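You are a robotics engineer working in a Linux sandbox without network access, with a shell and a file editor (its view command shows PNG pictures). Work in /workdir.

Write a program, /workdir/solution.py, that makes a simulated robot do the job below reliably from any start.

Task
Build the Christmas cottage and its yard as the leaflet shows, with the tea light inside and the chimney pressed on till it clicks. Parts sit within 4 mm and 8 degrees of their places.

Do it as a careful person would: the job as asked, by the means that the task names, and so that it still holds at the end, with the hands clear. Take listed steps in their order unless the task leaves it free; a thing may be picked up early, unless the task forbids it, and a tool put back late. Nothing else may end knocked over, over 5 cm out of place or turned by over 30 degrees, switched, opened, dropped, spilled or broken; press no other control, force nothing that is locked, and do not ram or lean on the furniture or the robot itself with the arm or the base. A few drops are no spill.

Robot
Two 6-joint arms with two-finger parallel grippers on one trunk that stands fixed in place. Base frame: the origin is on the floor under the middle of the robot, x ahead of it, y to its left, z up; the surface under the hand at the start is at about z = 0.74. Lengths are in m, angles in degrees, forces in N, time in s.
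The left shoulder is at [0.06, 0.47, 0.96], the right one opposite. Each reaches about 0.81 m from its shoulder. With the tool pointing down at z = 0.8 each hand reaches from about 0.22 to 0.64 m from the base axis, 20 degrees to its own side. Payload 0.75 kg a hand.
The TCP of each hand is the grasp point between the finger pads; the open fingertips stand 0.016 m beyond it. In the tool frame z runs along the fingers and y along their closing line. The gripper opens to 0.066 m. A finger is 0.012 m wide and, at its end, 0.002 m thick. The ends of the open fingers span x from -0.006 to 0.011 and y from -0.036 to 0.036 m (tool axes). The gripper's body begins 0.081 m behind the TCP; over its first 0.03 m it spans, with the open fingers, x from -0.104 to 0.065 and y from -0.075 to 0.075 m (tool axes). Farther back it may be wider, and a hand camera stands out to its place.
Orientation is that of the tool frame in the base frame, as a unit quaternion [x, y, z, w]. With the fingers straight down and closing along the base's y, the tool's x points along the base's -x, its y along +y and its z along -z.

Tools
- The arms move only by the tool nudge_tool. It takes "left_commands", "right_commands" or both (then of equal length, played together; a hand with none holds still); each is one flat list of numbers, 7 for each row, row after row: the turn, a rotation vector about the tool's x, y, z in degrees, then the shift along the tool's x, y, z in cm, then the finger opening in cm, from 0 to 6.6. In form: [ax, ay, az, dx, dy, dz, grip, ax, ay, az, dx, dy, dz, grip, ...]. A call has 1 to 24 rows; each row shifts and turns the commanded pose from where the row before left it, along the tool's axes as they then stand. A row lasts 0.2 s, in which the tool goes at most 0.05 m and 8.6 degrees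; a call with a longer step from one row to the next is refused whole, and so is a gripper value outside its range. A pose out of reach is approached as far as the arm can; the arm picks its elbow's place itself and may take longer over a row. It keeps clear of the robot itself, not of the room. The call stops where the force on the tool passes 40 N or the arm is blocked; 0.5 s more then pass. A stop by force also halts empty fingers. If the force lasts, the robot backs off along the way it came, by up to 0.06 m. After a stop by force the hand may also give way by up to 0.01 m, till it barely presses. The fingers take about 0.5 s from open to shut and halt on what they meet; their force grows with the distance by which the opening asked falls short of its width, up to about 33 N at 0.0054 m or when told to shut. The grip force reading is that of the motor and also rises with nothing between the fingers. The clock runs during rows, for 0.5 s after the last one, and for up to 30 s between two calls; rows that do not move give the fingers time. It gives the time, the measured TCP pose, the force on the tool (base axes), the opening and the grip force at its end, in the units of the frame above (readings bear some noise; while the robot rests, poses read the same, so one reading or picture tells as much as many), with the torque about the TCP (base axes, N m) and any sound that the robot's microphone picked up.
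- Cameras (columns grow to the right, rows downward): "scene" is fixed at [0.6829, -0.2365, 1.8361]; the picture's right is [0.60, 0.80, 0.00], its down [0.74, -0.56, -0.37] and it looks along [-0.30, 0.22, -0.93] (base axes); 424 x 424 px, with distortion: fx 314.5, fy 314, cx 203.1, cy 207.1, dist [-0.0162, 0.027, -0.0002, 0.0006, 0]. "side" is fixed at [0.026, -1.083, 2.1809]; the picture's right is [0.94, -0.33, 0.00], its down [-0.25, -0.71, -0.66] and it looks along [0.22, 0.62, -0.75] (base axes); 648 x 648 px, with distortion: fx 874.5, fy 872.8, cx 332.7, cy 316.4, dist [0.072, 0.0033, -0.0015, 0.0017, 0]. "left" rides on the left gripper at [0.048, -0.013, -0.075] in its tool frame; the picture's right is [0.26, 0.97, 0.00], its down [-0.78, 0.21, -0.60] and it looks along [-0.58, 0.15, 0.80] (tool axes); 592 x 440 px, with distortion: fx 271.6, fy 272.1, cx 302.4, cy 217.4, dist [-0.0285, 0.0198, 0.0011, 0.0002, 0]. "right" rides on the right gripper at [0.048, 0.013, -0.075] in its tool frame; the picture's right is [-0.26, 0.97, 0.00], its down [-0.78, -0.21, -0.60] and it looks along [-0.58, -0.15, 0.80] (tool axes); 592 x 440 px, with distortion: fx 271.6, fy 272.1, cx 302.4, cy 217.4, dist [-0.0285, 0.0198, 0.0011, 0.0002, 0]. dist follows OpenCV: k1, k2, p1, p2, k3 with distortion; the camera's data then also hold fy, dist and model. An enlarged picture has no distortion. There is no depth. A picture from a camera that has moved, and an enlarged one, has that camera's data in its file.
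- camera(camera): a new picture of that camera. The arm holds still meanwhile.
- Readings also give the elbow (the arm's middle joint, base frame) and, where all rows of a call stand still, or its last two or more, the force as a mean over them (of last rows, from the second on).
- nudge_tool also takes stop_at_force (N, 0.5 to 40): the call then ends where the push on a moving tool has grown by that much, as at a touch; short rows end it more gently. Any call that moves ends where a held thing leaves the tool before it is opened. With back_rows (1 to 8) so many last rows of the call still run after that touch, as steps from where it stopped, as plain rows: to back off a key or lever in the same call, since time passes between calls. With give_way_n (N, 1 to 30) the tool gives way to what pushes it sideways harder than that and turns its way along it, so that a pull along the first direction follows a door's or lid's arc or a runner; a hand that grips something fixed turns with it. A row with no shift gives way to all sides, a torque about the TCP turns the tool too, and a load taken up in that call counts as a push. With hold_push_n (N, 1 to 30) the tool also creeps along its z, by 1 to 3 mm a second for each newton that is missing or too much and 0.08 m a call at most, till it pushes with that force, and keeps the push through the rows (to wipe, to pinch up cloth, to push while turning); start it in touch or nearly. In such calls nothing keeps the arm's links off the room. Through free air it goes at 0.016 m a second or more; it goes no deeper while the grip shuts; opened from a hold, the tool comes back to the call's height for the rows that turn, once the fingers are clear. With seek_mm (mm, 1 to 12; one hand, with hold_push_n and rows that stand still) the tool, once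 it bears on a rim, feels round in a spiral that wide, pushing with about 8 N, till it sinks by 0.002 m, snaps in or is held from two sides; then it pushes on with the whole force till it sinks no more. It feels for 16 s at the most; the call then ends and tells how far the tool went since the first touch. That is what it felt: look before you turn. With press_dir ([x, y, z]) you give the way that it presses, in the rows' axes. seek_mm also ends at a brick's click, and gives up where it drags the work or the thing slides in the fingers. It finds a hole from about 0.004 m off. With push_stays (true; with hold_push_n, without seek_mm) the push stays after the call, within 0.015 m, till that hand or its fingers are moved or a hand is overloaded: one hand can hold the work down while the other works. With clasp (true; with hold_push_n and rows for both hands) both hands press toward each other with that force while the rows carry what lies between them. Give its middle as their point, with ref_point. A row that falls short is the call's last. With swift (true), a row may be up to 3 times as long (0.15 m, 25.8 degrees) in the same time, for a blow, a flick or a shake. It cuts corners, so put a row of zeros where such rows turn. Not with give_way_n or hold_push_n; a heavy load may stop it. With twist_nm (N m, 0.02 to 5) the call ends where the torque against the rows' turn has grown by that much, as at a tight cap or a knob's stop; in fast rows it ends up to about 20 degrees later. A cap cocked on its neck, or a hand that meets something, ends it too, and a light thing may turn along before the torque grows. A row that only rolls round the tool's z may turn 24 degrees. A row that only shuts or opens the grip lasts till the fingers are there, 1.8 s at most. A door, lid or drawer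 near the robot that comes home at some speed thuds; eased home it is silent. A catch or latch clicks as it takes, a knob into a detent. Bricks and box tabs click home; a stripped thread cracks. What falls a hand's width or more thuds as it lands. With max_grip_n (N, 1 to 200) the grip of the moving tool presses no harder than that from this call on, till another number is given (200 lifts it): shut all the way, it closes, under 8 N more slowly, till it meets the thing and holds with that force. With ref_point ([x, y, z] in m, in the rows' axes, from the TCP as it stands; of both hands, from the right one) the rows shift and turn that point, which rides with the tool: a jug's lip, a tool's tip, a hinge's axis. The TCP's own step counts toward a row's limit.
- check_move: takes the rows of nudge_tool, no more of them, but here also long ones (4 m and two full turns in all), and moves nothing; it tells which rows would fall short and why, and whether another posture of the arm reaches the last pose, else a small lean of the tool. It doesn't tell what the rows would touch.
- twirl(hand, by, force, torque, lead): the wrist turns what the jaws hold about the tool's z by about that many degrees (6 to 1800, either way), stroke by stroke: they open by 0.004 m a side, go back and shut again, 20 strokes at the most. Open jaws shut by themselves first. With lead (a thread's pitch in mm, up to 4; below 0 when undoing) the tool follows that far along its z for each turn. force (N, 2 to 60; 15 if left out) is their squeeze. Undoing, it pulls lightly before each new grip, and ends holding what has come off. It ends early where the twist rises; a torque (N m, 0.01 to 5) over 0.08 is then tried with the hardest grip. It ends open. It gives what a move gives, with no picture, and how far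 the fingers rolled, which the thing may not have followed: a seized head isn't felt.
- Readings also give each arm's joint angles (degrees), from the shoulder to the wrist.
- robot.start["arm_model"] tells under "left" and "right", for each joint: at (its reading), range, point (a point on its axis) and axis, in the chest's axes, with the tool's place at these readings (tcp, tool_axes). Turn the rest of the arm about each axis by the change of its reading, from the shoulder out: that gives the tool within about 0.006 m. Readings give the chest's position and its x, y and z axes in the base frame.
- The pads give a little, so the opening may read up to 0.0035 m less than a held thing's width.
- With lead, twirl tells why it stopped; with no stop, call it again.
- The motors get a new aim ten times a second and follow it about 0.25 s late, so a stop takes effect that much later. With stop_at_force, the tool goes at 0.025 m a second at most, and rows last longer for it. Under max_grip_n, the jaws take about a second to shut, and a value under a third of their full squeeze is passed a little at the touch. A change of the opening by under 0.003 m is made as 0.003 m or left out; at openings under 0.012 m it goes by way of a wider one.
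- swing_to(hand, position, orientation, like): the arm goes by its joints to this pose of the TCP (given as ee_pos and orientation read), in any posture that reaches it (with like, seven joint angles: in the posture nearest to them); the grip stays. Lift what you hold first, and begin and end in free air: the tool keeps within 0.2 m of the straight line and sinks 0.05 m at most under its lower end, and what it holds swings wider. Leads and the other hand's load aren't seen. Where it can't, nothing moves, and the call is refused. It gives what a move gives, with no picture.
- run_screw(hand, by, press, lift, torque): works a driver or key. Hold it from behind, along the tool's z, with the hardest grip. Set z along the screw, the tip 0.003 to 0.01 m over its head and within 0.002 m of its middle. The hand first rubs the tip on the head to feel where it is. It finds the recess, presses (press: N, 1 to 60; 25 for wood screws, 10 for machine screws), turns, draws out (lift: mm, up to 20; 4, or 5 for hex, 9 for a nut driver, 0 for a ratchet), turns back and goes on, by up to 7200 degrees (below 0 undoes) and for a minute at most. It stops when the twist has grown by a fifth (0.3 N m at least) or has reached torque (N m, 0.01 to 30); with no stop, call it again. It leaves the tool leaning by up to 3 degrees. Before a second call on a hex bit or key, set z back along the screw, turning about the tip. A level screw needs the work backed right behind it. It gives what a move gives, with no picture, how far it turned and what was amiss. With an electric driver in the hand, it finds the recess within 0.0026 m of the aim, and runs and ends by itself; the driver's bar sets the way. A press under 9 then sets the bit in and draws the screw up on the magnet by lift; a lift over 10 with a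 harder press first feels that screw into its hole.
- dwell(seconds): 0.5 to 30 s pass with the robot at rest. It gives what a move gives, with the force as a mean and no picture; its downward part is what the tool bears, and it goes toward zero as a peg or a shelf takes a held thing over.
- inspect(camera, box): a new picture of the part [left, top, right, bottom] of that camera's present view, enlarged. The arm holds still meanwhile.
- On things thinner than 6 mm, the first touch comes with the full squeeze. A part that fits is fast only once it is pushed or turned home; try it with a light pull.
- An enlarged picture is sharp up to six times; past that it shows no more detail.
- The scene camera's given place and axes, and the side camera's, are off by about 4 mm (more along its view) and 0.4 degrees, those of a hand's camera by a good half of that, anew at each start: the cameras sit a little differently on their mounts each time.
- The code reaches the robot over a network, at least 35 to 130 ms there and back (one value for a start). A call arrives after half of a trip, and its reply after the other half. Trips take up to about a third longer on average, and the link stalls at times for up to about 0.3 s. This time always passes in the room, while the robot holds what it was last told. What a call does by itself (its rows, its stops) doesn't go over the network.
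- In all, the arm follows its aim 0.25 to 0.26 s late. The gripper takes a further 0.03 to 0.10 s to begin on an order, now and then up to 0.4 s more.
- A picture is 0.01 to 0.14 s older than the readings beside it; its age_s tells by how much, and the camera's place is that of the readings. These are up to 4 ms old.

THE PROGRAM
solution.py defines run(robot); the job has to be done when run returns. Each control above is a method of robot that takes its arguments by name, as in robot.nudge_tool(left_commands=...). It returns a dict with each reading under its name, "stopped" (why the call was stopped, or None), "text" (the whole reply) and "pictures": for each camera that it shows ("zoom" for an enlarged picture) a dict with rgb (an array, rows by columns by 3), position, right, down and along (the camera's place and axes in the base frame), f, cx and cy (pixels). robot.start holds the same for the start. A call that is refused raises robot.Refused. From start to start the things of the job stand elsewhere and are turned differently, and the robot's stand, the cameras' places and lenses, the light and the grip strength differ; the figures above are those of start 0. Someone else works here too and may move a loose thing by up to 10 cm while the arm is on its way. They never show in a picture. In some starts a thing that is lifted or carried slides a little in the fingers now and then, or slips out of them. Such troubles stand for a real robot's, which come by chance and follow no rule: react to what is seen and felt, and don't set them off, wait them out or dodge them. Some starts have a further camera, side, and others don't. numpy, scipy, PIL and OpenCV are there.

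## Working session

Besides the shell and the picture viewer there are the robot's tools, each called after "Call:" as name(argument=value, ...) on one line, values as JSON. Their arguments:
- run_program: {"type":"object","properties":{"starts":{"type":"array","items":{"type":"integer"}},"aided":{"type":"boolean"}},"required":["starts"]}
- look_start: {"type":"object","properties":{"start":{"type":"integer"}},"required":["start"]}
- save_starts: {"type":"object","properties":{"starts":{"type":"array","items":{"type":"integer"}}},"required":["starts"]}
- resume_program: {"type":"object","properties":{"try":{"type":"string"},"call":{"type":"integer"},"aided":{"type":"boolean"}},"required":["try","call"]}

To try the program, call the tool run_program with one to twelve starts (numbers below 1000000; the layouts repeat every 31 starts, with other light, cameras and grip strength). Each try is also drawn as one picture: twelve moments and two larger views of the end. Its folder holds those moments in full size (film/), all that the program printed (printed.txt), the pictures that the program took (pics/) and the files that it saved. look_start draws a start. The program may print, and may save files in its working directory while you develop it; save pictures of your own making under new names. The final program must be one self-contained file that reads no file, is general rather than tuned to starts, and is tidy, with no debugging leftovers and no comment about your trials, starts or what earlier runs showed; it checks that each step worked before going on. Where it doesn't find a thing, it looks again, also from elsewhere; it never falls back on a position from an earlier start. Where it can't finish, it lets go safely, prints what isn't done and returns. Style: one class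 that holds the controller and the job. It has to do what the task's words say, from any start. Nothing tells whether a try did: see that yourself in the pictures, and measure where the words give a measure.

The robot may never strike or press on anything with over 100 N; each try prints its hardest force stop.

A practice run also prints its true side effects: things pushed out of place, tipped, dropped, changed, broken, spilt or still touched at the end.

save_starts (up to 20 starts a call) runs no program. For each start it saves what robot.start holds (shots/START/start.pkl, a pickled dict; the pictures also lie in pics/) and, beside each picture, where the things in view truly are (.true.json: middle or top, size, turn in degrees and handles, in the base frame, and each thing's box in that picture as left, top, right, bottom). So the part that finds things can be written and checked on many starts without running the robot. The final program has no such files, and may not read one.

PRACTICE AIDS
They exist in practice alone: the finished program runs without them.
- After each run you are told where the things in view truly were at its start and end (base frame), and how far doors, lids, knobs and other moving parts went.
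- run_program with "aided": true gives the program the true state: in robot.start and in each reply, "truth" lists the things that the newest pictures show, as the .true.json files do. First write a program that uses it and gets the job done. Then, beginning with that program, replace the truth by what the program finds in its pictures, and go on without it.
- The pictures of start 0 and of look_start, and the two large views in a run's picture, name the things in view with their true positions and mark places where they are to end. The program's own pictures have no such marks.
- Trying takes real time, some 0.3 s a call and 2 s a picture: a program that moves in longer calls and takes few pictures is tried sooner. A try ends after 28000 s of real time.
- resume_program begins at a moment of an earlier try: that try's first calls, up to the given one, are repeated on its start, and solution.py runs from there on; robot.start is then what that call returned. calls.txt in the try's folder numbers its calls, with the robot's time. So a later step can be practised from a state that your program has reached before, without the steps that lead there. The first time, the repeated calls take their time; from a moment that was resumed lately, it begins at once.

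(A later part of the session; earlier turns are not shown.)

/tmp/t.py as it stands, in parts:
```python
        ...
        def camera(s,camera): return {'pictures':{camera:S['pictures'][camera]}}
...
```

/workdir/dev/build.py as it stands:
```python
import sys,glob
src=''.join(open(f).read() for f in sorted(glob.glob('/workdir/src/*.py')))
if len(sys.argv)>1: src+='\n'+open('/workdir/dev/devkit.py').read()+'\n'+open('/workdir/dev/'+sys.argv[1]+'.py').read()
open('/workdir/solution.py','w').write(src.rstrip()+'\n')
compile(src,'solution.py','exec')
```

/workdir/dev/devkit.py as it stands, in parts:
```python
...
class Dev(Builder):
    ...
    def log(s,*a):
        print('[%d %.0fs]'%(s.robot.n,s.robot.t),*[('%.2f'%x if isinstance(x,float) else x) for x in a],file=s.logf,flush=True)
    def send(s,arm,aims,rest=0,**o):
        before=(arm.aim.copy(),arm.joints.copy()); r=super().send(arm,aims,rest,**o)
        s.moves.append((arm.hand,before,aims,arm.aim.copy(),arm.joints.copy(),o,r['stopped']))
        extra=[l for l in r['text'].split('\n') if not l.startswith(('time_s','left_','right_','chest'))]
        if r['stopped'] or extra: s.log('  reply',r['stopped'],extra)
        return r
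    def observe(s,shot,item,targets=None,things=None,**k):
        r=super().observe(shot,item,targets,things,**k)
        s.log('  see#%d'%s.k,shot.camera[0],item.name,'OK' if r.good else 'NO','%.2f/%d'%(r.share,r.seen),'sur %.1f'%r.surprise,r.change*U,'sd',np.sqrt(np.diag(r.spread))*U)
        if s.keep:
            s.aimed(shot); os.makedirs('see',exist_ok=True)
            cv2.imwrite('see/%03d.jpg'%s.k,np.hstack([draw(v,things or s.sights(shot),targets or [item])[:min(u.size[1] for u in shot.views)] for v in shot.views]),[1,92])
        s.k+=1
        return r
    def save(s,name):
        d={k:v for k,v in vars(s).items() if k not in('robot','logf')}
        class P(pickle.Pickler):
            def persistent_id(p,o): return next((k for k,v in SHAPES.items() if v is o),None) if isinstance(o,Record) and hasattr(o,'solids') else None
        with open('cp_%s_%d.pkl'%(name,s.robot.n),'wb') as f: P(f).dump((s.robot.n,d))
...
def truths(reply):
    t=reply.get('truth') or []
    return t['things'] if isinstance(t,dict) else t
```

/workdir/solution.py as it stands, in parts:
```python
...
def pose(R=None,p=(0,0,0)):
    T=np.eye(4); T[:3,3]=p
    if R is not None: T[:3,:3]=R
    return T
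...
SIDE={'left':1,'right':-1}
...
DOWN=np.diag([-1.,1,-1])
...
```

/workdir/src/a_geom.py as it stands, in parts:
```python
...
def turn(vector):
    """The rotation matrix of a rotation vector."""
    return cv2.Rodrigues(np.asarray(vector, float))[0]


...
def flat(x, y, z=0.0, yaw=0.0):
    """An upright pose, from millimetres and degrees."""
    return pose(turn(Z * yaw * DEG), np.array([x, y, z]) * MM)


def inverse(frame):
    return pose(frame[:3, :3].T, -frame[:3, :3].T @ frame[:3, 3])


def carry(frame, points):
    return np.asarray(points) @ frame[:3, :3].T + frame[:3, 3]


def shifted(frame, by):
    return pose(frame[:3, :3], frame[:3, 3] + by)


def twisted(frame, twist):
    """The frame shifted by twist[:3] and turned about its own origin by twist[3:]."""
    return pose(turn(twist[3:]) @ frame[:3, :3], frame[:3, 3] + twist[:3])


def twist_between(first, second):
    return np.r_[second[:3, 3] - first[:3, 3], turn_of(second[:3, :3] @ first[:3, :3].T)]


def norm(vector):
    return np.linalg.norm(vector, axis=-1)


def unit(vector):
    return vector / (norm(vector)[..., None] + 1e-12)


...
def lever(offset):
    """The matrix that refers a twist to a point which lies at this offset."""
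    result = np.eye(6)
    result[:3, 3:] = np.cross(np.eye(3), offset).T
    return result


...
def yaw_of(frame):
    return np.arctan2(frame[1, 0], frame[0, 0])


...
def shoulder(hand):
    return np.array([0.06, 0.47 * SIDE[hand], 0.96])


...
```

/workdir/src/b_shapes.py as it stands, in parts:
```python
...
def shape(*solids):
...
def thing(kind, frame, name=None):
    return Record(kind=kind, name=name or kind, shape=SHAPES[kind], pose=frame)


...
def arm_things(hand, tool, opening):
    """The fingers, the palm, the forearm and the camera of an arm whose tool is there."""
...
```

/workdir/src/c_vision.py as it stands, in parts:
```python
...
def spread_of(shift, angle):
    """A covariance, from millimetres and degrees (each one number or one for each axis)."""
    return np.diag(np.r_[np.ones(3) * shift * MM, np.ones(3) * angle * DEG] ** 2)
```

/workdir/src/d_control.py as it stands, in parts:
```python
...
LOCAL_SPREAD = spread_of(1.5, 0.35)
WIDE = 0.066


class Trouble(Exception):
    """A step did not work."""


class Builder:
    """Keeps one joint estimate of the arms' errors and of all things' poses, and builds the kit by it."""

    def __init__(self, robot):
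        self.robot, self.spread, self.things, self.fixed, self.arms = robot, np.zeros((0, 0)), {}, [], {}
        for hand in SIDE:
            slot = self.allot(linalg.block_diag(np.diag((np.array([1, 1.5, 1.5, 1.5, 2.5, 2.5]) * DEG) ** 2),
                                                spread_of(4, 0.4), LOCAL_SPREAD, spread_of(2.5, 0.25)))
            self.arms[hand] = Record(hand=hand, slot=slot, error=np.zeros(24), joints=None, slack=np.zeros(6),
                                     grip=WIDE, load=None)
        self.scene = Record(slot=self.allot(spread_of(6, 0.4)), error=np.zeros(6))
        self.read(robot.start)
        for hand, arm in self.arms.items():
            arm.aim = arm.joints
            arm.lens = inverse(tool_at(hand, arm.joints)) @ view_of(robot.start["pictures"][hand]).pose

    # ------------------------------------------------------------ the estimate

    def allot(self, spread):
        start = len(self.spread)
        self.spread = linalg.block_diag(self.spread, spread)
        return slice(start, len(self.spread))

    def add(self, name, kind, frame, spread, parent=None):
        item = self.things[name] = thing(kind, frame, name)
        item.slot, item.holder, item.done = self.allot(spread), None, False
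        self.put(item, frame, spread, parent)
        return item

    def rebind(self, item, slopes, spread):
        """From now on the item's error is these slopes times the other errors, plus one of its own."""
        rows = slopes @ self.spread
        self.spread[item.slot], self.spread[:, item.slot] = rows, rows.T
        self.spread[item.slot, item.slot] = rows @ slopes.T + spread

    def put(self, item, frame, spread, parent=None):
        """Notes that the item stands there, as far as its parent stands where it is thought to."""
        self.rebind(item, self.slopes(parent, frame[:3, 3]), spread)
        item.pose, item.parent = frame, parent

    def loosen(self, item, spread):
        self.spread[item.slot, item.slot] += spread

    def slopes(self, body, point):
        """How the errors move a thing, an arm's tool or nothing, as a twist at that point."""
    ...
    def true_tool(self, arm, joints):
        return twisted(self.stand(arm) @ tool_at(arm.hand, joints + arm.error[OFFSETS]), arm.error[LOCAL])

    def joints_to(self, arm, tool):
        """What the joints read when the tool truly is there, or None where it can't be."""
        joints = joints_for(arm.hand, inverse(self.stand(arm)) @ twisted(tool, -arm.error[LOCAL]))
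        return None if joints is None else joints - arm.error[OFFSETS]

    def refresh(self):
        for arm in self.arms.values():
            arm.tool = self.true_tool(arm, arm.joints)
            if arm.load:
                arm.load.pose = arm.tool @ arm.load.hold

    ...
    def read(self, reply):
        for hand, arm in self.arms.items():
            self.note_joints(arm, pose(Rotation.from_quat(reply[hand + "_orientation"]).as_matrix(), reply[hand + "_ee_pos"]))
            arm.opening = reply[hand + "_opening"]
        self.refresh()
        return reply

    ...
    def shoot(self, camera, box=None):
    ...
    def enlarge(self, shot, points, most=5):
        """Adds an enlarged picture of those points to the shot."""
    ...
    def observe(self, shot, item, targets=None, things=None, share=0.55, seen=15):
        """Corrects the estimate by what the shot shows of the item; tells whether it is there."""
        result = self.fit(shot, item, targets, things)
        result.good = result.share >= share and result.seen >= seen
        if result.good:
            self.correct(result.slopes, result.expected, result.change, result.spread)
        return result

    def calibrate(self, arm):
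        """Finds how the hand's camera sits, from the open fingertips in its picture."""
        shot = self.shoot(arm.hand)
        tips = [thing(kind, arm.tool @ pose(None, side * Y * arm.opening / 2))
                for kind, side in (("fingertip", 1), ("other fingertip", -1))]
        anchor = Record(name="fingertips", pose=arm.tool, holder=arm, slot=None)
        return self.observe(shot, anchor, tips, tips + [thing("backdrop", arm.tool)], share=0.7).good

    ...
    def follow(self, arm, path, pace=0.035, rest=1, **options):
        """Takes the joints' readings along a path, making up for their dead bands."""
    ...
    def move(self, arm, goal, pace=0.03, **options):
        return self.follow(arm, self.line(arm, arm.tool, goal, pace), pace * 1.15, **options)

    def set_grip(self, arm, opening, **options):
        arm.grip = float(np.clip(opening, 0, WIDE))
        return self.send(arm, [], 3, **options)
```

```bash
cd /workdir
cat > src/e_plan.py <<'E'
    # ------------------------------------------------------------ planning

    def strain(self, arm, tool):
        """How awkward a posture is: infinite where the arm can't take it."""
        joints = self.joints_to(arm, tool)
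        if joints is None or np.any(joints < JOINT_LOW + 5 * DEG) or np.any(joints > JOINT_HIGH - 5 * DEG):
            return np.inf
        _, _, elbow, roll, wrist, _ = joints / DEG
        if elbow < 26 or wrist < 12 or abs(roll) > 120:
            return np.inf
        return (max(55 - elbow, 0) / 20) ** 2 + (max(35 - wrist, 0) / 20) ** 2

    def obstacles(self, arm, *spared):
        things = [item for item in self.things.values()
                  if item is not arm.load and not any(item is other for other in spared)] + self.fixed
        return things + [part for other in self.arms.values() if other is not arm
                         for part in arm_things(other.hand, other.tool, other.opening)]

    def bulk(self, arm, tool):
        """The arm with its load, were its tool there."""
        load = [thing(arm.load.kind, tool @ arm.load.hold)] if arm.load else []
        return arm_things(arm.hand, tool, max(arm.opening, arm.grip)) + load

    def passable(self, arm, path, margin):
        """Whether a path keeps a margin from everything; near its ends the margin is less."""
        obstacles, tools = self.obstacles(arm), [self.true_tool(arm, joints) for joints in path]
        gone = np.cumsum([0] + [norm(twist_between(*pair) * [1, 1, 1, 0.12, 0.12, 0.12]) for pair in zip(tools, tools[1:])])
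        ends = [gap(self.bulk(arm, tool), obstacles, margin) - 2 * MM for tool in (tools[0], tools[-1])]
        needed = np.minimum(margin, np.minimum(ends[0] + 0.25 * gone, ends[1] + 0.25 * (gone[-1] - gone)))
        return all(gap(self.bulk(arm, tool), obstacles, need) >= need for tool, need in zip(tools, needed) if need > 0)

    def raised(self, arm, tool, height):
        """The way up to a height, drawn in toward the shoulder as far as the reach demands."""
        inward, path = unit((shoulder(arm.hand) - tool[:3, 3]) * [1, 1, 0]), []
        while tool[2, 3] < height:
            tool = shifted(tool, 0.02 * Z)
            options = [shifted(tool, inward * step) for step in np.arange(0, 0.05, 0.004)]
            tool = next((option for option in options if self.strain(arm, option) < np.inf), None)
            if tool is None:
                break
            path.append(self.joints_to(arm, tool))
        return path

    def route(self, arm, goal, margin=0.025):
        """A free path of the joints to a pose of the tool, or None."""
        for height in (0, 0.88, 0.93, 0.98, 1.03, 1.08):
            first = [arm.joints] + self.raised(arm, arm.tool, height)
            last = self.raised(arm, goal, height)[::-1] + [self.joints_to(arm, goal)]
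            span = last[0] - first[-1]
            count = int(max(norm(span[:3]) / (3 * DEG), norm(span[3:]) / (6 * DEG))) + 1
            path = first + [first[-1] + span * index / count for index in range(1, count)] + last
            if self.passable(arm, path, margin):
                return path[1:]
        return None

    def travel(self, arm, goal):
        path = self.joints_to(arm, goal) is not None and (self.route(arm, goal) or self.route(arm, goal, 0.012))
        if not path:
            raise Trouble("there is no free way")
        if self.follow(arm, path, rest=2)["stopped"]:
            raise Trouble("the arm was stopped on its way")

    def park(self, arm):
        self.travel(arm, pose(DOWN, [0.27, 0.38 * SIDE[arm.hand], 1.0]))

    def settle(self, arm, goal, point, slack=(0.5 * MM, 2 * MM, 1.2 * DEG), tries=5):
        """Corrects the tool till a point of it is at its goal: sideways, in height and in angle within the slack."""
        for _ in range(tries):
            error = lever(arm.tool[:3, :3] @ point) @ twist_between(arm.tool, goal)
            if norm(error[:2]) < slack[0] and abs(error[2]) < slack[1] and norm(error[3:]) < slack[2]:
                return True
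            self.move(arm, goal)
        return False


E
cat > dev/exp6.py <<'E'
def setup(b):
    T=truths(b.robot.start); by=lambda n:[t for t in T if n in t['name']]
    F=lambda t,z:pose(turn(Z*t['yaw']*DEG),[*t['centre'][:2],z])
    S=spread_of(np.array([2,2,.3]),np.array([.05,.05,1])); s=spread_of(np.array([.3,.3,.1]),np.array([.3,.3,1.5]))
    b.fixed=[thing('table',flat(680,0,740))]
    base=b.add('base','base',F(by('base')[0],.758),S)
    rack=b.add('rack','rack',F(by('door')[0],.758)@flat(65,50),S)
    board=b.add('board','board',F(min(by('fence'),key=lambda t:t['centre'][0]),.758)@flat(-75,105),S)
    for i,x in enumerate((-100,-34,32,98)): b.add('post %d'%(i+1),'post',rack.pose@flat(x,-110),s,rack)
    for n,k,x,y in (('door wall','door wall',-65,-50),('window wall','window wall',65,-50),('gable 1','gable',-85,10),('gable 2','gable',-85,85)): b.add(n,k,rack.pose@flat(x,y),s,rack)
    b.add('roof','roof',F(by('roof')[0],.758),S)
    for n in ('snowman','lamp'): b.add(n,n,board.pose@flat(*BOARD_HOLES[n]),s,board)
    for i,y in enumerate((-50,-105)): b.add('fence %d'%(i+1),'fence',board.pose@flat(75,y),s,board)
    for n in ('green','pink','red'): t=by(n)[0]; b.add(n+' tree',n+' tree',F(t,t['foot_top_z'][0]+.012),S)
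    t=by('tea')[0]; b.add('tea light','tea light',F(t,t['foot_top_z'][0]),S)
def gp(point,spin,tilt):
    R=turn(Z*spin*DEG)@turn(-Y*tilt*DEG)@DOWN
    return pose(R,np.array(point)*MM-R@[2.5*MM,0,4*MM])
def look(b,arm,names,zoom=None):
    shot=b.shoot(arm.hand)
    for n in names: b.observe(shot,b.things[n])
    return shot
def run(robot):
    b=Dev(robot)
    try: body(b)
    except Exception: traceback.print_exc(file=b.logf); print('EXC')
    b.save('end')
def body(b):
    setup(b); L,R=b.arms['left'],b.arms['right']; T=b.things; base=T['base']
    for a in (L,R): b.calibrate(a); b.park(a)
    look(b,L,['rack','base']); look(b,R,['board','base'])
    ring=lambda:carry(base.pose,[0,.035,0])/MM
    G=lambda h:gp(ring()+[0,0,14+h],-40,15)
    for h in (110,50,20):
        b.travel(L,G(h)); look(b,L,['base','rack'])
    b.move(L,G(5)); b.settle(L,G(0),np.zeros(3),(MM,MM,DEG)); look(b,L,['base'])
    b.set_grip(L,0); b.log('grip',L.opening*1e3)
    for i in range(3):
        b.move(L,shifted(L.tool,-0.035*X),pace=0.01); b.log('drag',L.tool[:3,3]*1e3,b.robot.last['left_ft_force'],[(t['centre'],t['yaw']) for t in truths(b.robot.last) if 'base' in t['name']])
    b.set_grip(L,WIDE); b.move(L,shifted(L.tool,0.08*Z),rest=2)
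    b.loosen(base,spread_of(np.array([50,15,0]),np.array([0,0,5])))
    look(b,L,['rack','base']); b.log('base',base.pose[:3,3]*1e3,yaw_of(base.pose)/DEG)
E
python dev/build.py exp6
```

```text
(no output)
```

Call:
run_program(starts=[0], aided=true)

```text
start 0: the program ran to its end; ended at 35 s after 24 calls; force stops 0; side effects: none; picture: runs/008_start0/film.png
truly, at the start (base frame, m): snowy yard base middle [0.517, 0.042, 0.752], turned 83.0 degrees; grooved corner post middle [0.345, 0.439, 0.785], turned -78.0 degrees; grooved corner post middle [0.359, 0.375, 0.785], turned -78.0 degrees; grooved corner post middle [0.372, 0.31, 0.785], turned -78.0 degrees; grooved corner post middle [0.386, 0.246, 0.785], turned -78.0 degrees; door wall middle [0.411, 0.417, 0.793], turned -78.0 degrees; window wall middle [0.438, 0.29, 0.793], turned -78.0 degrees; gable wall middle [0.466, 0.449, 0.812], turned -78.0 degrees; gable wall middle [0.539, 0.465, 0.812], turned -78.0 degrees; battery tea light middle [0.337, -0.191, 0.776], turned 23.0 degrees; cottage roof middle [0.572, 0.305, 0.794], turned 96.0 degrees; picket fence middle [0.353, -0.359, 0.77], turned -94.0 degrees; picket fence middle [0.408, -0.362, 0.77], turned -94.0 degrees; green brush tree middle [0.564, -0.208, 0.804], turned -94.0 degrees; pink brush tree middle [0.621, -0.221, 0.78], turned 84.0 degrees; red brush tree middle [0.328, -0.433, 0.788], turned 95.0 degrees
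truly, at the end (base frame, m): snowy yard base middle [0.425, 0.043, 0.752], turned 81.0 degrees; grooved corner post middle [0.345, 0.439, 0.785], turned -78.0 degrees; grooved corner post middle [0.359, 0.375, 0.785], turned -78.0 degrees; grooved corner post middle [0.372, 0.31, 0.785], turned -78.0 degrees; grooved corner post middle [0.386, 0.246, 0.785], turned -78.0 degrees; door wall middle [0.411, 0.417, 0.793], turned -78.0 degrees; window wall middle [0.438, 0.29, 0.793], turned -78.0 degrees; gable wall middle [0.466, 0.449, 0.812], turned -78.0 degrees; gable wall middle [0.539, 0.465, 0.812], turned -78.0 degrees; battery tea light middle [0.337, -0.191, 0.776], turned 23.0 degrees; cottage roof middle [0.572, 0.305, 0.794], turned 96.0 degrees; picket fence middle [0.353, -0.359, 0.77], turned -94.0 degrees; picket fence middle [0.408, -0.362, 0.77], turned -94.0 degrees; green brush tree middle [0.564, -0.208, 0.804], turned -94.0 degrees; pink brush tree middle [0.621, -0.221, 0.78], turned 84.0 degrees; red brush tree middle [0.328, -0.433, 0.788], turned 95.0 degrees
```

```bash
cd /workdir && cat runs/008_start0/log.txt
```

```text
[1 0s]   see#0 l fingertips OK 0.97/123 sur 1.8 [-1.9  -0.54  3.7   0.11 -0.07 -0.13] sd [0.12 0.11 0.56 0.2  0.2  0.15]
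[2 5s]   reply None ["left joints allow a turn about the tool's z of: [190.0, -150.0]"]
[3 5s]   see#1 r fingertips OK 0.98/123 sur 2.3 [ 1.94  0.19  4.41 -0.17 -0.13  0.28] sd [0.13 0.11 0.57 0.2  0.2  0.15]
[5 12s]   reply None ["right joints allow a turn about the tool's z of: [150.0, -190.0]"]
[6 12s]   see#2 l rack OK 0.68/74 sur 1.2 [-10.33  10.45  -4.83  -0.09   1.15   3.13] sd [2.15 1.65 4.28 0.82 0.69 0.34]
[6 12s]   see#3 l base NO 0.00/0 sur 0.0 [0. 0. 0. 0. 0. 0.] sd [6.09 3.28 7.59 0.82 0.7  1.37]
[7 12s]   see#4 r board OK 0.99/117 sur 1.3 [7.38 4.28 0.02 0.02 0.03 1.23] sd [0.95 0.46 1.52 0.51 0.33 0.23]
[7 12s]   see#5 r base NO 0.80/5 sur 0.4 [-1.4   0.69  0.13  0.    0.01 -0.07] sd [4.06 2.82 2.87 0.47 0.35 1.22]
[9 21s]   reply None ["left joints allow a turn about the tool's z of: [180.0, -160.0]"]
[10 21s]   see#6 l base OK 1.00/337 sur 1.1 [ 2.46  0.24 -0.2  -0.16  0.64  0.61] sd [0.16 0.15 0.24 0.14 0.16 0.11]
[10 21s]   see#7 l rack NO 0.00/0 sur 0.0 [0. 0. 0. 0. 0. 0.] sd [4.16 2.6  1.13 0.19 0.2  0.53]
[11 23s]   reply None ["left joints allow a turn about the tool's z of: [180.0, -160.0]"]
[12 23s]   see#8 l base OK 0.99/359 sur 0.7 [-0.15 -0.55  0.19 -0.02  0.11 -0.04] sd [0.12 0.11 0.17 0.11 0.11 0.09]
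[12 23s]   see#9 l rack NO 0.00/0 sur 0.0 [0. 0. 0. 0. 0. 0.] sd [4.12 2.58 0.96 0.17 0.17 0.53]
[13 24s]   reply None ["left joints allow a turn about the tool's z of: [180.0, -160.0]"]
[14 24s]   see#10 l base OK 0.97/358 sur 0.5 [-0.23 -0.05  0.12  0.02  0.07  0.01] sd [0.11 0.1  0.15 0.11 0.09 0.09]
[14 24s]   see#11 l rack NO 0.00/0 sur 0.0 [0. 0. 0. 0. 0. 0.] sd [4.1  2.58 0.92 0.16 0.15 0.53]
[15 25s]   reply None ["left joints allow a turn about the tool's z of: [180.0, -160.0]"]
[16 26s]   reply None ["left joints allow a turn about the tool's z of: [180.0, -160.0]"]
[17 26s]   see#12 l base OK 0.95/327 sur 0.5 [-0.04 -0.11  0.23 -0.01  0.02  0.02] sd [0.12 0.1  0.13 0.11 0.08 0.09]
[18 27s]   reply None ["left joints allow a turn about the tool's z of: [180.0, -160.0]"]
[18 27s] grip 46.50
[19 29s]   reply None ["left joints allow a turn about the tool's z of: [180.0, -160.0]"]
[19 29s] drag [456.75  51.09 777.12] [10.9, -6.3, -1.2] [([0.491, 0.047, 0.752], 82.0)]
[20 31s]   reply None ["left joints allow a turn about the tool's z of: [190.0, -160.0]"]
[20 31s] drag [422.06  50.9  776.85] [9.4, -6.0, -1.0] [([0.458, 0.045, 0.752], 81.0)]
[21 32s]   reply None ["left joints allow a turn about the tool's z of: [190.0, -150.0]"]
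[21 32s] drag [387.17  50.89 777.14] [8.5, -4.4, -1.1] [([0.425, 0.043, 0.752], 81.0)]
[22 34s]   reply None ["left joints allow a turn about the tool's z of: [190.0, -150.0]"]
[23 35s]   reply None ["left joints allow a turn about the tool's z of: [190.0, -150.0]"]
[24 35s]   see#13 l rack NO 0.00/0 sur 0.0 [0. 0. 0. 0. 0. 0.] sd [4.61 2.9  2.88 0.41 0.4  0.57]
[24 35s]   see#14 l base OK 1.00/364 sur 1.9 [-91.83   1.    -0.37  -0.06   0.03  -1.83] sd [0.14 0.13 0.19 0.12 0.12 0.1 ]
[24 35s] base [426.02  42.72 757.99] 81.23
```

```bash
cd /workdir
python - <<'E'
s=open('dev/devkit.py').read()
s=s.replace("('time_s','left_','right_','chest')","('time_s','left_','right_','chest','left joints','right joints')")
s=s.replace("""        s.log('  see#%d'""","""        if not r.seen: return r
        s.log('  see#%d'""")
e=open('dev/exp6.py').read()
s+=e[:e.index('def gp(')]+'''def run(robot):
    b=Dev(robot)
    try: body(b)
    except Exception: traceback.print_exc(file=b.logf); print('EXC')
    b.save('end')
'''
open('dev/devkit.py','w').write(s)
s=open('src/d_control.py').read()
s=s.replace('''WIDE = 0.066
''','''WIDE = 0.066
PADS = np.array([2.5, 0, 4]) * MM                             # the middle of the pads, in the tool frame


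def part(points, width, entry, spins=(0, 180), turns=1, play=8):
    """How a kind of part is handled.

    points: where the pads may take it; width: how wide it is there; entry: how far over its seat it begins to
    go in; spins: from where it can be taken; turns: in how many ways round it fits; play: the room left
    to each finger. Millimetres and degrees.
    """
    return Record(points=np.array(points) * MM, width=width * MM, entry=entry * MM, spins=spins, turns=turns,
                  play=play * MM, round=turns > 4)


PARTS = {
    "post": part([(0, 0, 58)], 18, 15, spins=(0, 90, 180, 270)),
    "gable": part([(0, 0, 88)], 4, 70, turns=2),
    "window wall": part([(0, 0, 60)], 4, 70, turns=2),
    "door wall": part([(0, 0, 63)], 4, 70, turns=2),
    "roof": part([(0, 0, 61)], 14, 45, turns=2),
    "fence": part([(0, 0, 23)], 6, 12, turns=2),
    "tea light": part([(0, 0, 21)], 38, 7, spins=(0,), turns=24, play=7),
    "chimney": part([(0, 0, 24)], 21, 12, spins=(0,), turns=24),
    "green tree": part([(0, 0, 70)], 22, 12, spins=(0,), turns=24),
    "red tree": part([(0, 0, 55)], 22, 12, spins=(0,), turns=24),
    "pink tree": part([(0, 0, 42)], 22, 12, spins=(0,), turns=24),
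    "snowman": part([(0, 0, 42)], 23, 12, spins=(0,), turns=24),
    "lamp": part([(0, 0, 78)], 19, 12, spins=(0,), turns=24),
}


def grip_pose(point, spin, tilt):
    """The tool's pose with its pads at a point. A positive tilt lowers the hand's camera."""
    rotation = turn(Z * spin * DEG) @ turn(-Y * tilt * DEG) @ DOWN
    return pose(rotation, point - rotation @ PADS)


def ways_round(frame, turns):
    return [frame @ flat(0, 0, 0, 360 * index / turns) for index in range(turns)]
''')
open('src/d_control.py','w').write(s)
E
cat >> src/e_plan.py <<'E'
    def easiest(self, arm, item, frames, grip, rise, bound=np.inf):
        """Of several poses of a part, the one that is easiest to reach with this grip: its cost, and the pose."""
        kind, obstacles, best = PARTS[item.kind], self.obstacles(arm, item), None
        strains = [self.strain(arm, frame @ grip) + self.strain(arm, shifted(frame @ grip, rise * Z)) for frame in frames]
        for index in np.argsort(strains):
            cost = strains[index]
            for height in (0, rise / 2, rise):
                if cost < bound:
                    parts = arm_things(arm.hand, shifted(frames[index] @ grip, height * Z), kind.width + 2 * kind.play)
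                    near, far = gap(parts[:2], obstacles, 0.008), gap(parts[2:], obstacles, 0.03)
                    cost += np.inf if near < 0.001 or far < 0.008 else (1 - near / 0.008) ** 2 + 2 * (1 - far / 0.03) ** 2
            if cost < bound:
                bound, best = cost, frames[index]
        return (np.inf, None) if best is None else (bound, best)

    def plan(self, item, seat, hands=tuple(SIDE)):
        """The best arm and grip to take a part to a seat."""
        kind, best = PARTS[item.kind], Record(cost=np.inf)
        choices = [(((tilt - 12) / 20) ** 2, grip_pose(point, spin, tilt))
                   for point in kind.points for spin in kind.spins for tilt in range(-30, 41, 10)]
        for cost, grip in sorted(choices, key=lambda choice: choice[0]):
            for arm in map(self.arms.get, hands):
                taking, start = self.easiest(arm, item, ways_round(item.pose, kind.turns if kind.round else 1), grip,
                                             0.04, best.cost - cost)
                if start is not None:
                    setting, _ = self.easiest(arm, item, ways_round(seat, kind.turns), grip, kind.entry + 0.02,
                                              best.cost - cost - taking)
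                    if setting < np.inf:
                        best = Record(cost=cost + taking + setting, arm=arm, grip=grip, tool=start @ grip)
        return best


E
cat > src/f_handle.py <<'E'
    # ------------------------------------------------------------ handling a part

    def look(self, arm, *items):
        """Takes the hand's picture, and corrects the estimate by the boards and these things in it."""
        shot = self.shoot(arm.hand)
        boards = [self.things[name] for name in ("base", "rack", "board")]
        for board in sorted(boards, key=lambda board: norm(board.pose[:3, 3] - arm.tool[:3, 3]))[:2]:
            self.observe(shot, board, seen=40)
        if items:
            self.enlarge(shot, np.vstack([carry(item.pose, item.shape.skin) for item in items]))
        return [self.observe(shot, item) for item in items]

    def take(self, item, plan):
        arm, kind = plan.arm, PARTS[item.kind]
        grip = inverse(item.pose) @ plan.tool
        arm.grip = min(kind.width + 2 * kind.play, WIDE)
        self.travel(arm, shifted(item.pose @ grip, 0.045 * Z))
        self.look(arm, item)
        self.move(arm, shifted(item.pose @ grip, 0.006 * Z), pace=0.015)
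        self.settle(arm, item.pose @ grip, PADS, (1.2 * MM, 1.5 * MM, 1.5 * DEG))
        before = arm.tool
        self.set_grip(arm, 0)
        self.log("taken", item.name, arm.opening * 1e3, twist_between(before, arm.tool) * U, twist_between(item.pose @ grip, before) * U)
        middle = pose(None, PADS)
        off = twist_between(middle, inverse(before) @ item.pose @ grip @ middle) * [1, 0, 1, 0, 1, 0]
        item.hold, item.holder, arm.load = twisted(middle, off) @ inverse(grip @ middle), arm, item
        reach = lever(item.hold[:3, 3] - PADS)
        self.rebind(item, self.slopes(None, 0 * Z), reach @ spread_of(np.array([0.8, 0.3, 0.8]), np.array([0.7, 2, 0.7])) @ reach.T)
        self.refresh()
        self.move(arm, shifted(arm.tool, 0.02 * Z), pace=0.008, rest=0)
        self.move(arm, shifted(arm.tool, 0.025 * Z), rest=2)
        self.look(arm, item)

    def fit_in(self, arm, parent, spot):
        """Sets the held part into its seat, which is at `spot` in its parent's frame."""
        item, kind = arm.load, PARTS[arm.load.kind]
        _, seat = self.easiest(arm, item, ways_round(parent.pose @ spot, kind.turns), inverse(item.hold), kind.entry + 0.02)
        if seat is None:
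            raise Trouble("the seat is out of reach")
        spot = inverse(parent.pose) @ seat

        def over(height):
            return shifted(parent.pose @ spot, height * Z) @ inverse(item.hold)

        def off():
            return twist_between(parent.pose @ spot, item.pose) * U

        self.travel(arm, over(kind.entry + 0.025))
        self.look(arm, item)
        self.move(arm, over(kind.entry + 0.006), pace=0.01, rest=2)
        self.look(arm, item)
        self.log("hover", off())
        self.settle(arm, over(kind.entry + 0.004), item.hold[:3, 3])
        self.log("settled", off())
        self.move(arm, over(kind.entry - 0.008), pace=0.004)
        self.log("entered", off())
        self.move(arm, over(-0.003), pace=0.008)
        self.log("down", off())
        self.look(arm, item)
        self.log("seen", off())
        self.set_grip(arm, kind.width + 2 * kind.play)
        item.holder = arm.load = None
        self.put(item, parent.pose @ spot, spread_of(2, 3), parent)
        self.move(arm, shifted(arm.tool, 0.045 * Z), pace=0.015, rest=2)
        self.look(arm, item)
        self.log("RESULT", item.name, off())


E
cat > dev/exp7.py <<'E'
def do(b,name,spot,parent='base'):
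    item=b.things[name]; P=b.things[parent]; t=time.time(); plan=b.plan(item,P.pose@spot)
    b.log('PLAN',name,plan.cost,plan.arm.hand,'tilt',np.degrees(np.arcsin(-plan.grip[2,0])),'%.1fs'%(time.time()-t))
    for a in b.arms.values():
        if a is not plan.arm and norm(a.tool[:3,3]-[0.27,0.38*SIDE[a.hand],1.0])>0.05: b.park(a)
    b.take(item,plan); b.fit_in(plan.arm,P,spot); b.save(name.replace(' ',''))
def body(b):
    setup(b); L,R=b.arms['left'],b.arms['right']; T=b.things; base=T['base']
    for a in (L,R): b.calibrate(a); b.park(a); b.look(a)
    G=lambda h:grip_pose(carry(base.pose,[0,.035,.014+h]),-40,15)
    b.travel(L,G(.05)); b.look(L)
    b.move(L,G(.005)); b.settle(L,G(0),np.zeros(3),(MM,MM,DEG))
    b.set_grip(L,0); b.move(L,shifted(L.tool,-0.11*X),pace=0.01)
    b.set_grip(L,WIDE); b.move(L,shifted(L.tool,0.08*Z),rest=2)
    b.loosen(base,spread_of(np.array([50,15,0]),np.array([0,0,5]))); b.look(L); b.save('drag')
    for i in range(4): do(b,'post %d'%(i+1),flat(*SOCKETS[i],0,90*i))
    b.park(L)
    do(b,'tea light',flat(0,35)); b.park(R)
    do(b,'gable 1',flat(53,35,0,90)); do(b,'gable 2',flat(-53,35,0,90))
    do(b,'window wall',flat(0,72)); do(b,'door wall',flat(0,-2))
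E
python dev/build.py exp7
```

```text
(no output)
```

Call:
run_program(starts=[0], aided=true)

```text
start 0: the program ran to its end; ended at 355 s after 281 calls; force stops 0; side effects: none; picture: runs/009_start0/film.png
truly, at the start (base frame, m): snowy yard base middle [0.517, 0.042, 0.752], turned 83.0 degrees; grooved corner post middle [0.345, 0.439, 0.785], turned -78.0 degrees; grooved corner post middle [0.359, 0.375, 0.785], turned -78.0 degrees; grooved corner post middle [0.372, 0.31, 0.785], turned -78.0 degrees; grooved corner post middle [0.386, 0.246, 0.785], turned -78.0 degrees; door wall middle [0.411, 0.417, 0.793], turned -78.0 degrees; window wall middle [0.438, 0.29, 0.793], turned -78.0 degrees; gable wall middle [0.466, 0.449, 0.812], turned -78.0 degrees; gable wall middle [0.539, 0.465, 0.812], turned -78.0 degrees; battery tea light middle [0.337, -0.191, 0.776], turned 23.0 degrees; cottage roof middle [0.572, 0.305, 0.794], turned 96.0 degrees; picket fence middle [0.353, -0.359, 0.77], turned -94.0 degrees; picket fence middle [0.408, -0.362, 0.77], turned -94.0 degrees; green brush tree middle [0.564, -0.208, 0.804], turned -94.0 degrees; pink brush tree middle [0.621, -0.221, 0.78], turned 84.0 degrees; red brush tree middle [0.328, -0.433, 0.788], turned 95.0 degrees
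truly, at the end (base frame, m): snowy yard base middle [0.436, 0.035, 0.752], turned 87.0 degrees; grooved corner post middle [0.435, -0.018, 0.787], turned 87.0 degrees; grooved corner post middle [0.441, 0.088, 0.787], turned 177.0 degrees; grooved corner post middle [0.367, 0.093, 0.787], turned -94.0 degrees; grooved corner post middle [0.36, -0.013, 0.788], turned -3.0 degrees; door wall middle [0.42, 0.036, 0.8], turned -95.0 degrees; window wall middle [0.349, 0.048, 0.795], turned -99.0 degrees; gable wall middle [0.405, 0.09, 0.814], turned 177.0 degrees; gable wall middle [0.387, -0.012, 0.806], turned 85.0 degrees; battery tea light middle [0.4, 0.038, 0.778], turned -158.0 degrees; cottage roof middle [0.566, 0.306, 0.794], turned 96.0 degrees; picket fence middle [0.353, -0.359, 0.77], turned -94.0 degrees; picket fence middle [0.408, -0.362, 0.77], turned -94.0 degrees; green brush tree middle [0.564, -0.208, 0.804], turned -94.0 degrees; pink brush tree middle [0.621, -0.221, 0.78], turned 84.0 degrees; red brush tree middle [0.328, -0.433, 0.788], turned 95.0 degrees
```

```bash
cd /workdir && grep -v "see#" runs/009_start0/log.txt | cut -c1-150; grep "see#" runs/009_start0/log.txt | sed -n 7,28p | cut -c1-150
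```

```text
[18 32s] PLAN post 1 0.16 left tilt 20.00 0.1s
[25 42s] taken post 1 17.20 [-0.2   0.01 -0.11  0.07  0.09  0.01] [-0.27 -0.61 -0.21  0.26  0.08 -0.35]
[36 57s] hover [-0.3   0.37 21.33 -0.02  0.05  0.15]
[41 62s] settled [ 1.72  0.35 19.69  0.13 -0.28 -0.12]
[42 64s] entered [ 2.06 -1.87 15.34 -0.63 -0.64 -0.06]
[43 66s] down [ 2.45 -5.19 14.74 -1.44 -0.54  0.28]
[45 66s] seen [ 2.34 -5.34 14.69 -1.59 -0.55  0.22]
[49 69s] RESULT post 1 [-0.92 -0.02  5.74  0.19 -7.18 -0.09]
[49 69s] PLAN post 2 0.01 left tilt 10.00 0.1s
[57 83s] taken post 2 17.20 [ 0.7  -0.1   0.3  -0.07 -0.09 -0.01] [ 0.36 -0.88 -0.18  0.03 -0.07 -0.02]
[68 95s] hover [-1.47 -0.32 18.29  0.21  0.47  0.53]
[70 97s] settled [-0.31  0.13 18.71  0.06 -0.15  0.23]
[71 99s] entered [ 0.25 -0.49 13.37 -0.27 -0.37 -0.16]
[72 100s] down [ 7.04 -2.1  12.71 -1.17 -1.34  0.21]
[74 100s] seen [ 6.92 -2.05 12.35 -1.14 -1.4   0.19]
[78 104s] RESULT post 2 [ 0.37  0.17 -0.67  0.01  0.12  0.22]
[78 104s] PLAN post 3 0.01 left tilt 10.00 0.0s
[86 115s] taken post 3 17.20 [-0.   -0.38 -0.   -0.15 -0.01  0.07] [-0.86 -0.54 -1.2   0.1   0.12 -0.02]
[97 126s] hover [-0.11  0.91 22.28  0.16 -0.11  0.58]
[102 131s] settled [-2.    2.4  18.46  0.47  0.41  0.04]
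[103 133s] entered [-0.15 -1.73  8.75 -0.21 -0.2   0.07]
[104 134s] down [ 0.2  -1.5   0.68 -0.37 -0.19 -0.02]
[106 134s] seen [ 0.25 -1.61  0.28 -0.44 -0.29  0.03]
[110 138s] RESULT post 3 [ 0.19 -0.43 -0.86 -0.03  0.02  0.54]
[110 138s] PLAN post 4 0.01 left tilt 10.00 0.0s
[116 145s] taken post 4 17.20 [ 0.    0.06 -0.08  0.17 -0.14  0.01] [ 0.59  0.68 -0.85 -0.09 -0.11  0.28]
[127 158s] hover [ 0.04 -0.25 20.99 -0.13  0.21 -0.12]
[127 158s] settled [ 0.04 -0.25 20.99 -0.13  0.21 -0.12]
[128 160s] entered [-0.25  0.58  7.39  0.23 -0.21 -0.18]
[129 161s] down [ 0.44  0.15 -0.4  -0.13  0.05  0.24]
[131 161s] seen [ 0.37 -0.02 -0.55 -0.19  0.06  0.25]
[135 164s] RESULT post 4 [ 0.67  0.03 -0.9  -0.06 -0.01  0.23]
[137 173s] PLAN tea light 2.37 right tilt -10.00 0.8s
[143 183s] taken tea light 35.60 [ 0.2   0.2  -0.21  0.16 -0.01  0.  ] [-0.87 -0.55  0.4  -0.42  0.04 -0.36]
[154 197s] hover [-1.82 -0.87 12.24 -0.14  0.73  0.12]
[156 199s] settled [ 0.42  0.14 11.36 -0.17 -0.42  0.25]
[157 201s] entered [ 0.39 -0.37 -0.08 -0.11  0.23  0.06]
[158 202s] down [ 0.71  0.47 -1.18  0.2   0.07 -0.36]
[160 202s] seen [ 0.56  0.6  -1.09  0.21  0.1  -0.38]
[164 205s] RESULT tea light [ 0.61  0.56 -0.5  -0.81  0.37 -0.48]
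[166 216s] PLAN gable 1 0.01 left tilt 10.00 0.0s
[172 225s] taken gable 1 2.60 [-0.12  0.54 -0.4  -0.29 -0.19  0.01] [-0.3   0.14 -0.34  0.29  0.01  0.06]
[183 238s] hover [-0.39 -1.68 76.18  0.02  0.07 -0.17]
[188 242s] settled [ 0.24 -1.1  75.48 -0.32 -0.09  0.03]
[189 244s] entered [-0.12 -0.38 62.84  0.04  0.11  0.1 ]
[190 247s] down [-0.78 -1.34  0.68 -0.19 -0.01  0.14]
[192 247s] seen [-0.39 -1.28  0.34 -0.15 -0.1   0.07]
[196 250s] RESULT gable 1 [ 1.07  0.11  0.22  0.43 -1.04  0.03]
[196 250s] PLAN gable 2 0.16 left tilt 20.00 0.1s
[203 261s] taken gable 2 2.60 [ 0.09  0.41 -0.41 -0.18  0.05  0.41] [ 0.   -0.99  0.32 -0.06 -0.17 -0.12]
[214 274s] hover [ 3.34 -2.31 78.97 -0.63 -0.39  0.11]
[215 275s] settled [-0.   -0.07 73.06 -0.04 -0.05 -0.11]
[216 277s] entered [ 1.6  -3.55 71.11 -0.64 -0.59 -0.23]
[217 279s] down [ -2.38 -13.1   25.74  -2.33  -1.19  -0.42]
[219 279s] seen [ -2.23 -13.53  25.6   -2.46  -1.25  -0.53]
[223 283s] RESULT gable 2 [0. 0. 0. 0. 0. 0.]
[223 283s] PLAN window wall 0.44 left tilt -0.00 0.1s
[230 294s] taken window wall 2.60 [-0.   0.  -0.2 -0.   0.  -0. ] [0.53 0.24 0.23 0.22 0.04 0.23]
[241 306s] hover [-0.66 -0.99 76.24 -0.09  0.17  0.1 ]
[242 308s] settled [-0.16  0.23 73.37 -0.03  0.12  0.24]
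[243 309s] entered [ 1.01  0.18 62.2   0.04 -0.12 -0.36]
[244 312s] down [ 0.31 -2.04  0.05 -0.16 -0.25  0.12]
[246 312s] seen [ 0.34 -1.78  0.25 -0.15 -0.27  0.04]
[250 315s] RESULT window wall [-0.11 -0.81  0.45  0.42  0.45  0.2 ]
[250 315s] PLAN door wall 0.36 left tilt 10.00 0.1s
[257 328s] taken door wall 2.60 [0.2 0.1 0.1 0.  0.  0. ] [-0.41  0.68 -0.41  0.02  0.34 -0.11]
[268 341s] hover [ 1.18  1.03 75.24  0.11 -0.11 -0.11]
[273 346s] settled [-0.4   1.65 71.84  0.28  0.31  0.02]
[274 349s] entered [ 0.4  -1.97 67.81 -0.17 -0.58 -0.08]
[275 351s] down [ 2.5  -3.84  4.91 -0.87 -0.25  0.54]
[277 351s] seen [ 2.58 -3.65  4.64 -0.86 -0.3   0.56]
[281 355s] RESULT door wall [0. 0. 0. 0. 0. 0.]
[18 32s]   see#6 l base OK 1.00/368 sur 2.0 [-96.35  -2.24  -0.15  -0.12   0.02  -1.56] sd [0.14 0.14 0.19 0.12 0.12 0.1 ]
[21 38s]   see#7 l rack OK 0.88/58 sur 2.0 [ 6.25 -0.47 -0.3   0.07 -0.43 -0.08] sd [1.01 1.38 2.44 0.53 0.49 0.37]
[22 38s]   see#8 l post 1 OK 0.98/159 sur 1.0 [-0.58  1.2  -1.84  0.06 -0.03  0.18] sd [0.23 0.55 0.7  0.31 0.15 0.51]
[28 45s]   see#9 l rack OK 1.00/71 sur 0.4 [-0.32 -0.11 -0.32 -0.07 -0.01  0.01] sd [0.51 0.83 1.5  0.39 0.35 0.28]
[29 45s]   see#10 l post 1 OK 0.85/148 sur 1.0 [-0.07  0.3   0.72  0.09 -0.15  0.17] sd [0.12 0.23 0.33 0.45 0.29 0.4 ]
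[32 55s]   see#11 l base OK 1.00/167 sur 0.4 [-0.04 -0.39  0.01  0.14  0.06  0.  ] sd [0.27 0.23 0.44 0.28 0.18 0.16]
[32 55s]   see#12 l board NO 0.75/12 sur 0.2 [ 0.16  0.32 -0.32  0.06  0.01  0.03] sd [4.34 2.84 1.37 0.28 0.22 0.99]
[33 55s]   see#13 l post 1 OK 1.00/154 sur 0.3 [ 0.04 -0.02 -0.01  0.07  0.01  0.03] sd [0.05 0.19 0.27 0.36 0.13 0.31]
[35 57s]   see#14 l base OK 0.99/168 sur 0.4 [-0.25  0.15 -0.    0.06  0.04  0.01] sd [0.22 0.2  0.34 0.23 0.14 0.13]
[35 57s]   see#15 l board NO 0.38/13 sur 0.1 [ 0.04  0.1  -0.08  0.02  0.    0.01] sd [4.32 2.86 1.2  0.24 0.18 0.99]
[36 57s]   see#16 l post 1 OK 0.98/154 sur 0.3 [ 0.03 -0.02 -0.02  0.05 -0.    0.01] sd [0.05 0.17 0.25 0.32 0.12 0.26]
[44 66s]   see#17 l base OK 0.96/154 sur 0.3 [ 0.17 -0.09  0.14  0.02 -0.01 -0.02] sd [0.24 0.21 0.36 0.23 0.13 0.14]
[44 66s]   see#18 l board NO 0.33/12 sur 0.1 [ 0.05  0.11 -0.09  0.02  0.    0.01] sd [4.32 2.87 1.17 0.24 0.18 0.99]
[45 66s]   see#19 l post 1 OK 0.79/153 sur 0.8 [-0.06  0.07  0.15 -0.    0.01 -0.05] sd [0.06 0.21 0.24 0.32 0.12 0.26]
[48 69s]   see#20 l base OK 0.95/154 sur 0.5 [-0.06  0.23 -0.3   0.06  0.03  0.04] sd [0.25 0.23 0.37 0.22 0.16 0.14]
[48 69s]   see#21 l board NO 0.55/42 sur 1.0 [-0.7  -2.54  0.36 -0.04 -0.    0.09] sd [4.2  1.43 1.11 0.23 0.19 0.84]
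[49 69s]   see#22 l post 1 OK 0.64/216 sur 3.8 [-0.96  0.03  5.91  0.2  -7.21 -0.09] sd [0.13 0.37 0.71 0.6  0.1  0.55]
[52 78s]   see#23 l rack OK 1.00/71 sur 0.8 [ 1.26  0.42 -0.56 -0.1  -0.12  0.13] sd [0.57 1.1  1.78 0.4  0.42 0.22]
[53 78s]   see#24 l post 2 OK 0.93/174 sur 0.8 [-0.2   0.39 -0.99  0.27  0.07  0.18] sd [0.18 0.39 0.59 0.23 0.12 0.42]
[60 86s]   see#25 l rack OK 1.00/46 sur 0.4 [ 0.16 -0.38 -0.17 -0.03 -0.01  0.04] sd [0.37 0.7  1.37 0.34 0.35 0.29]
[61 86s]   see#26 l post 2 OK 0.87/130 sur 1.5 [-0.71 -0.17  0.62 -0.73  0.47  0.25] sd [0.11 0.2  0.42 0.36 0.28 0.37]
[64 93s]   see#27 l base OK 1.00/178 sur 0.6 [ 0.11 -0.11  0.72  0.05 -0.06 -0.15] sd [0.21 0.16 0.42 0.17 0.31 0.16]
```

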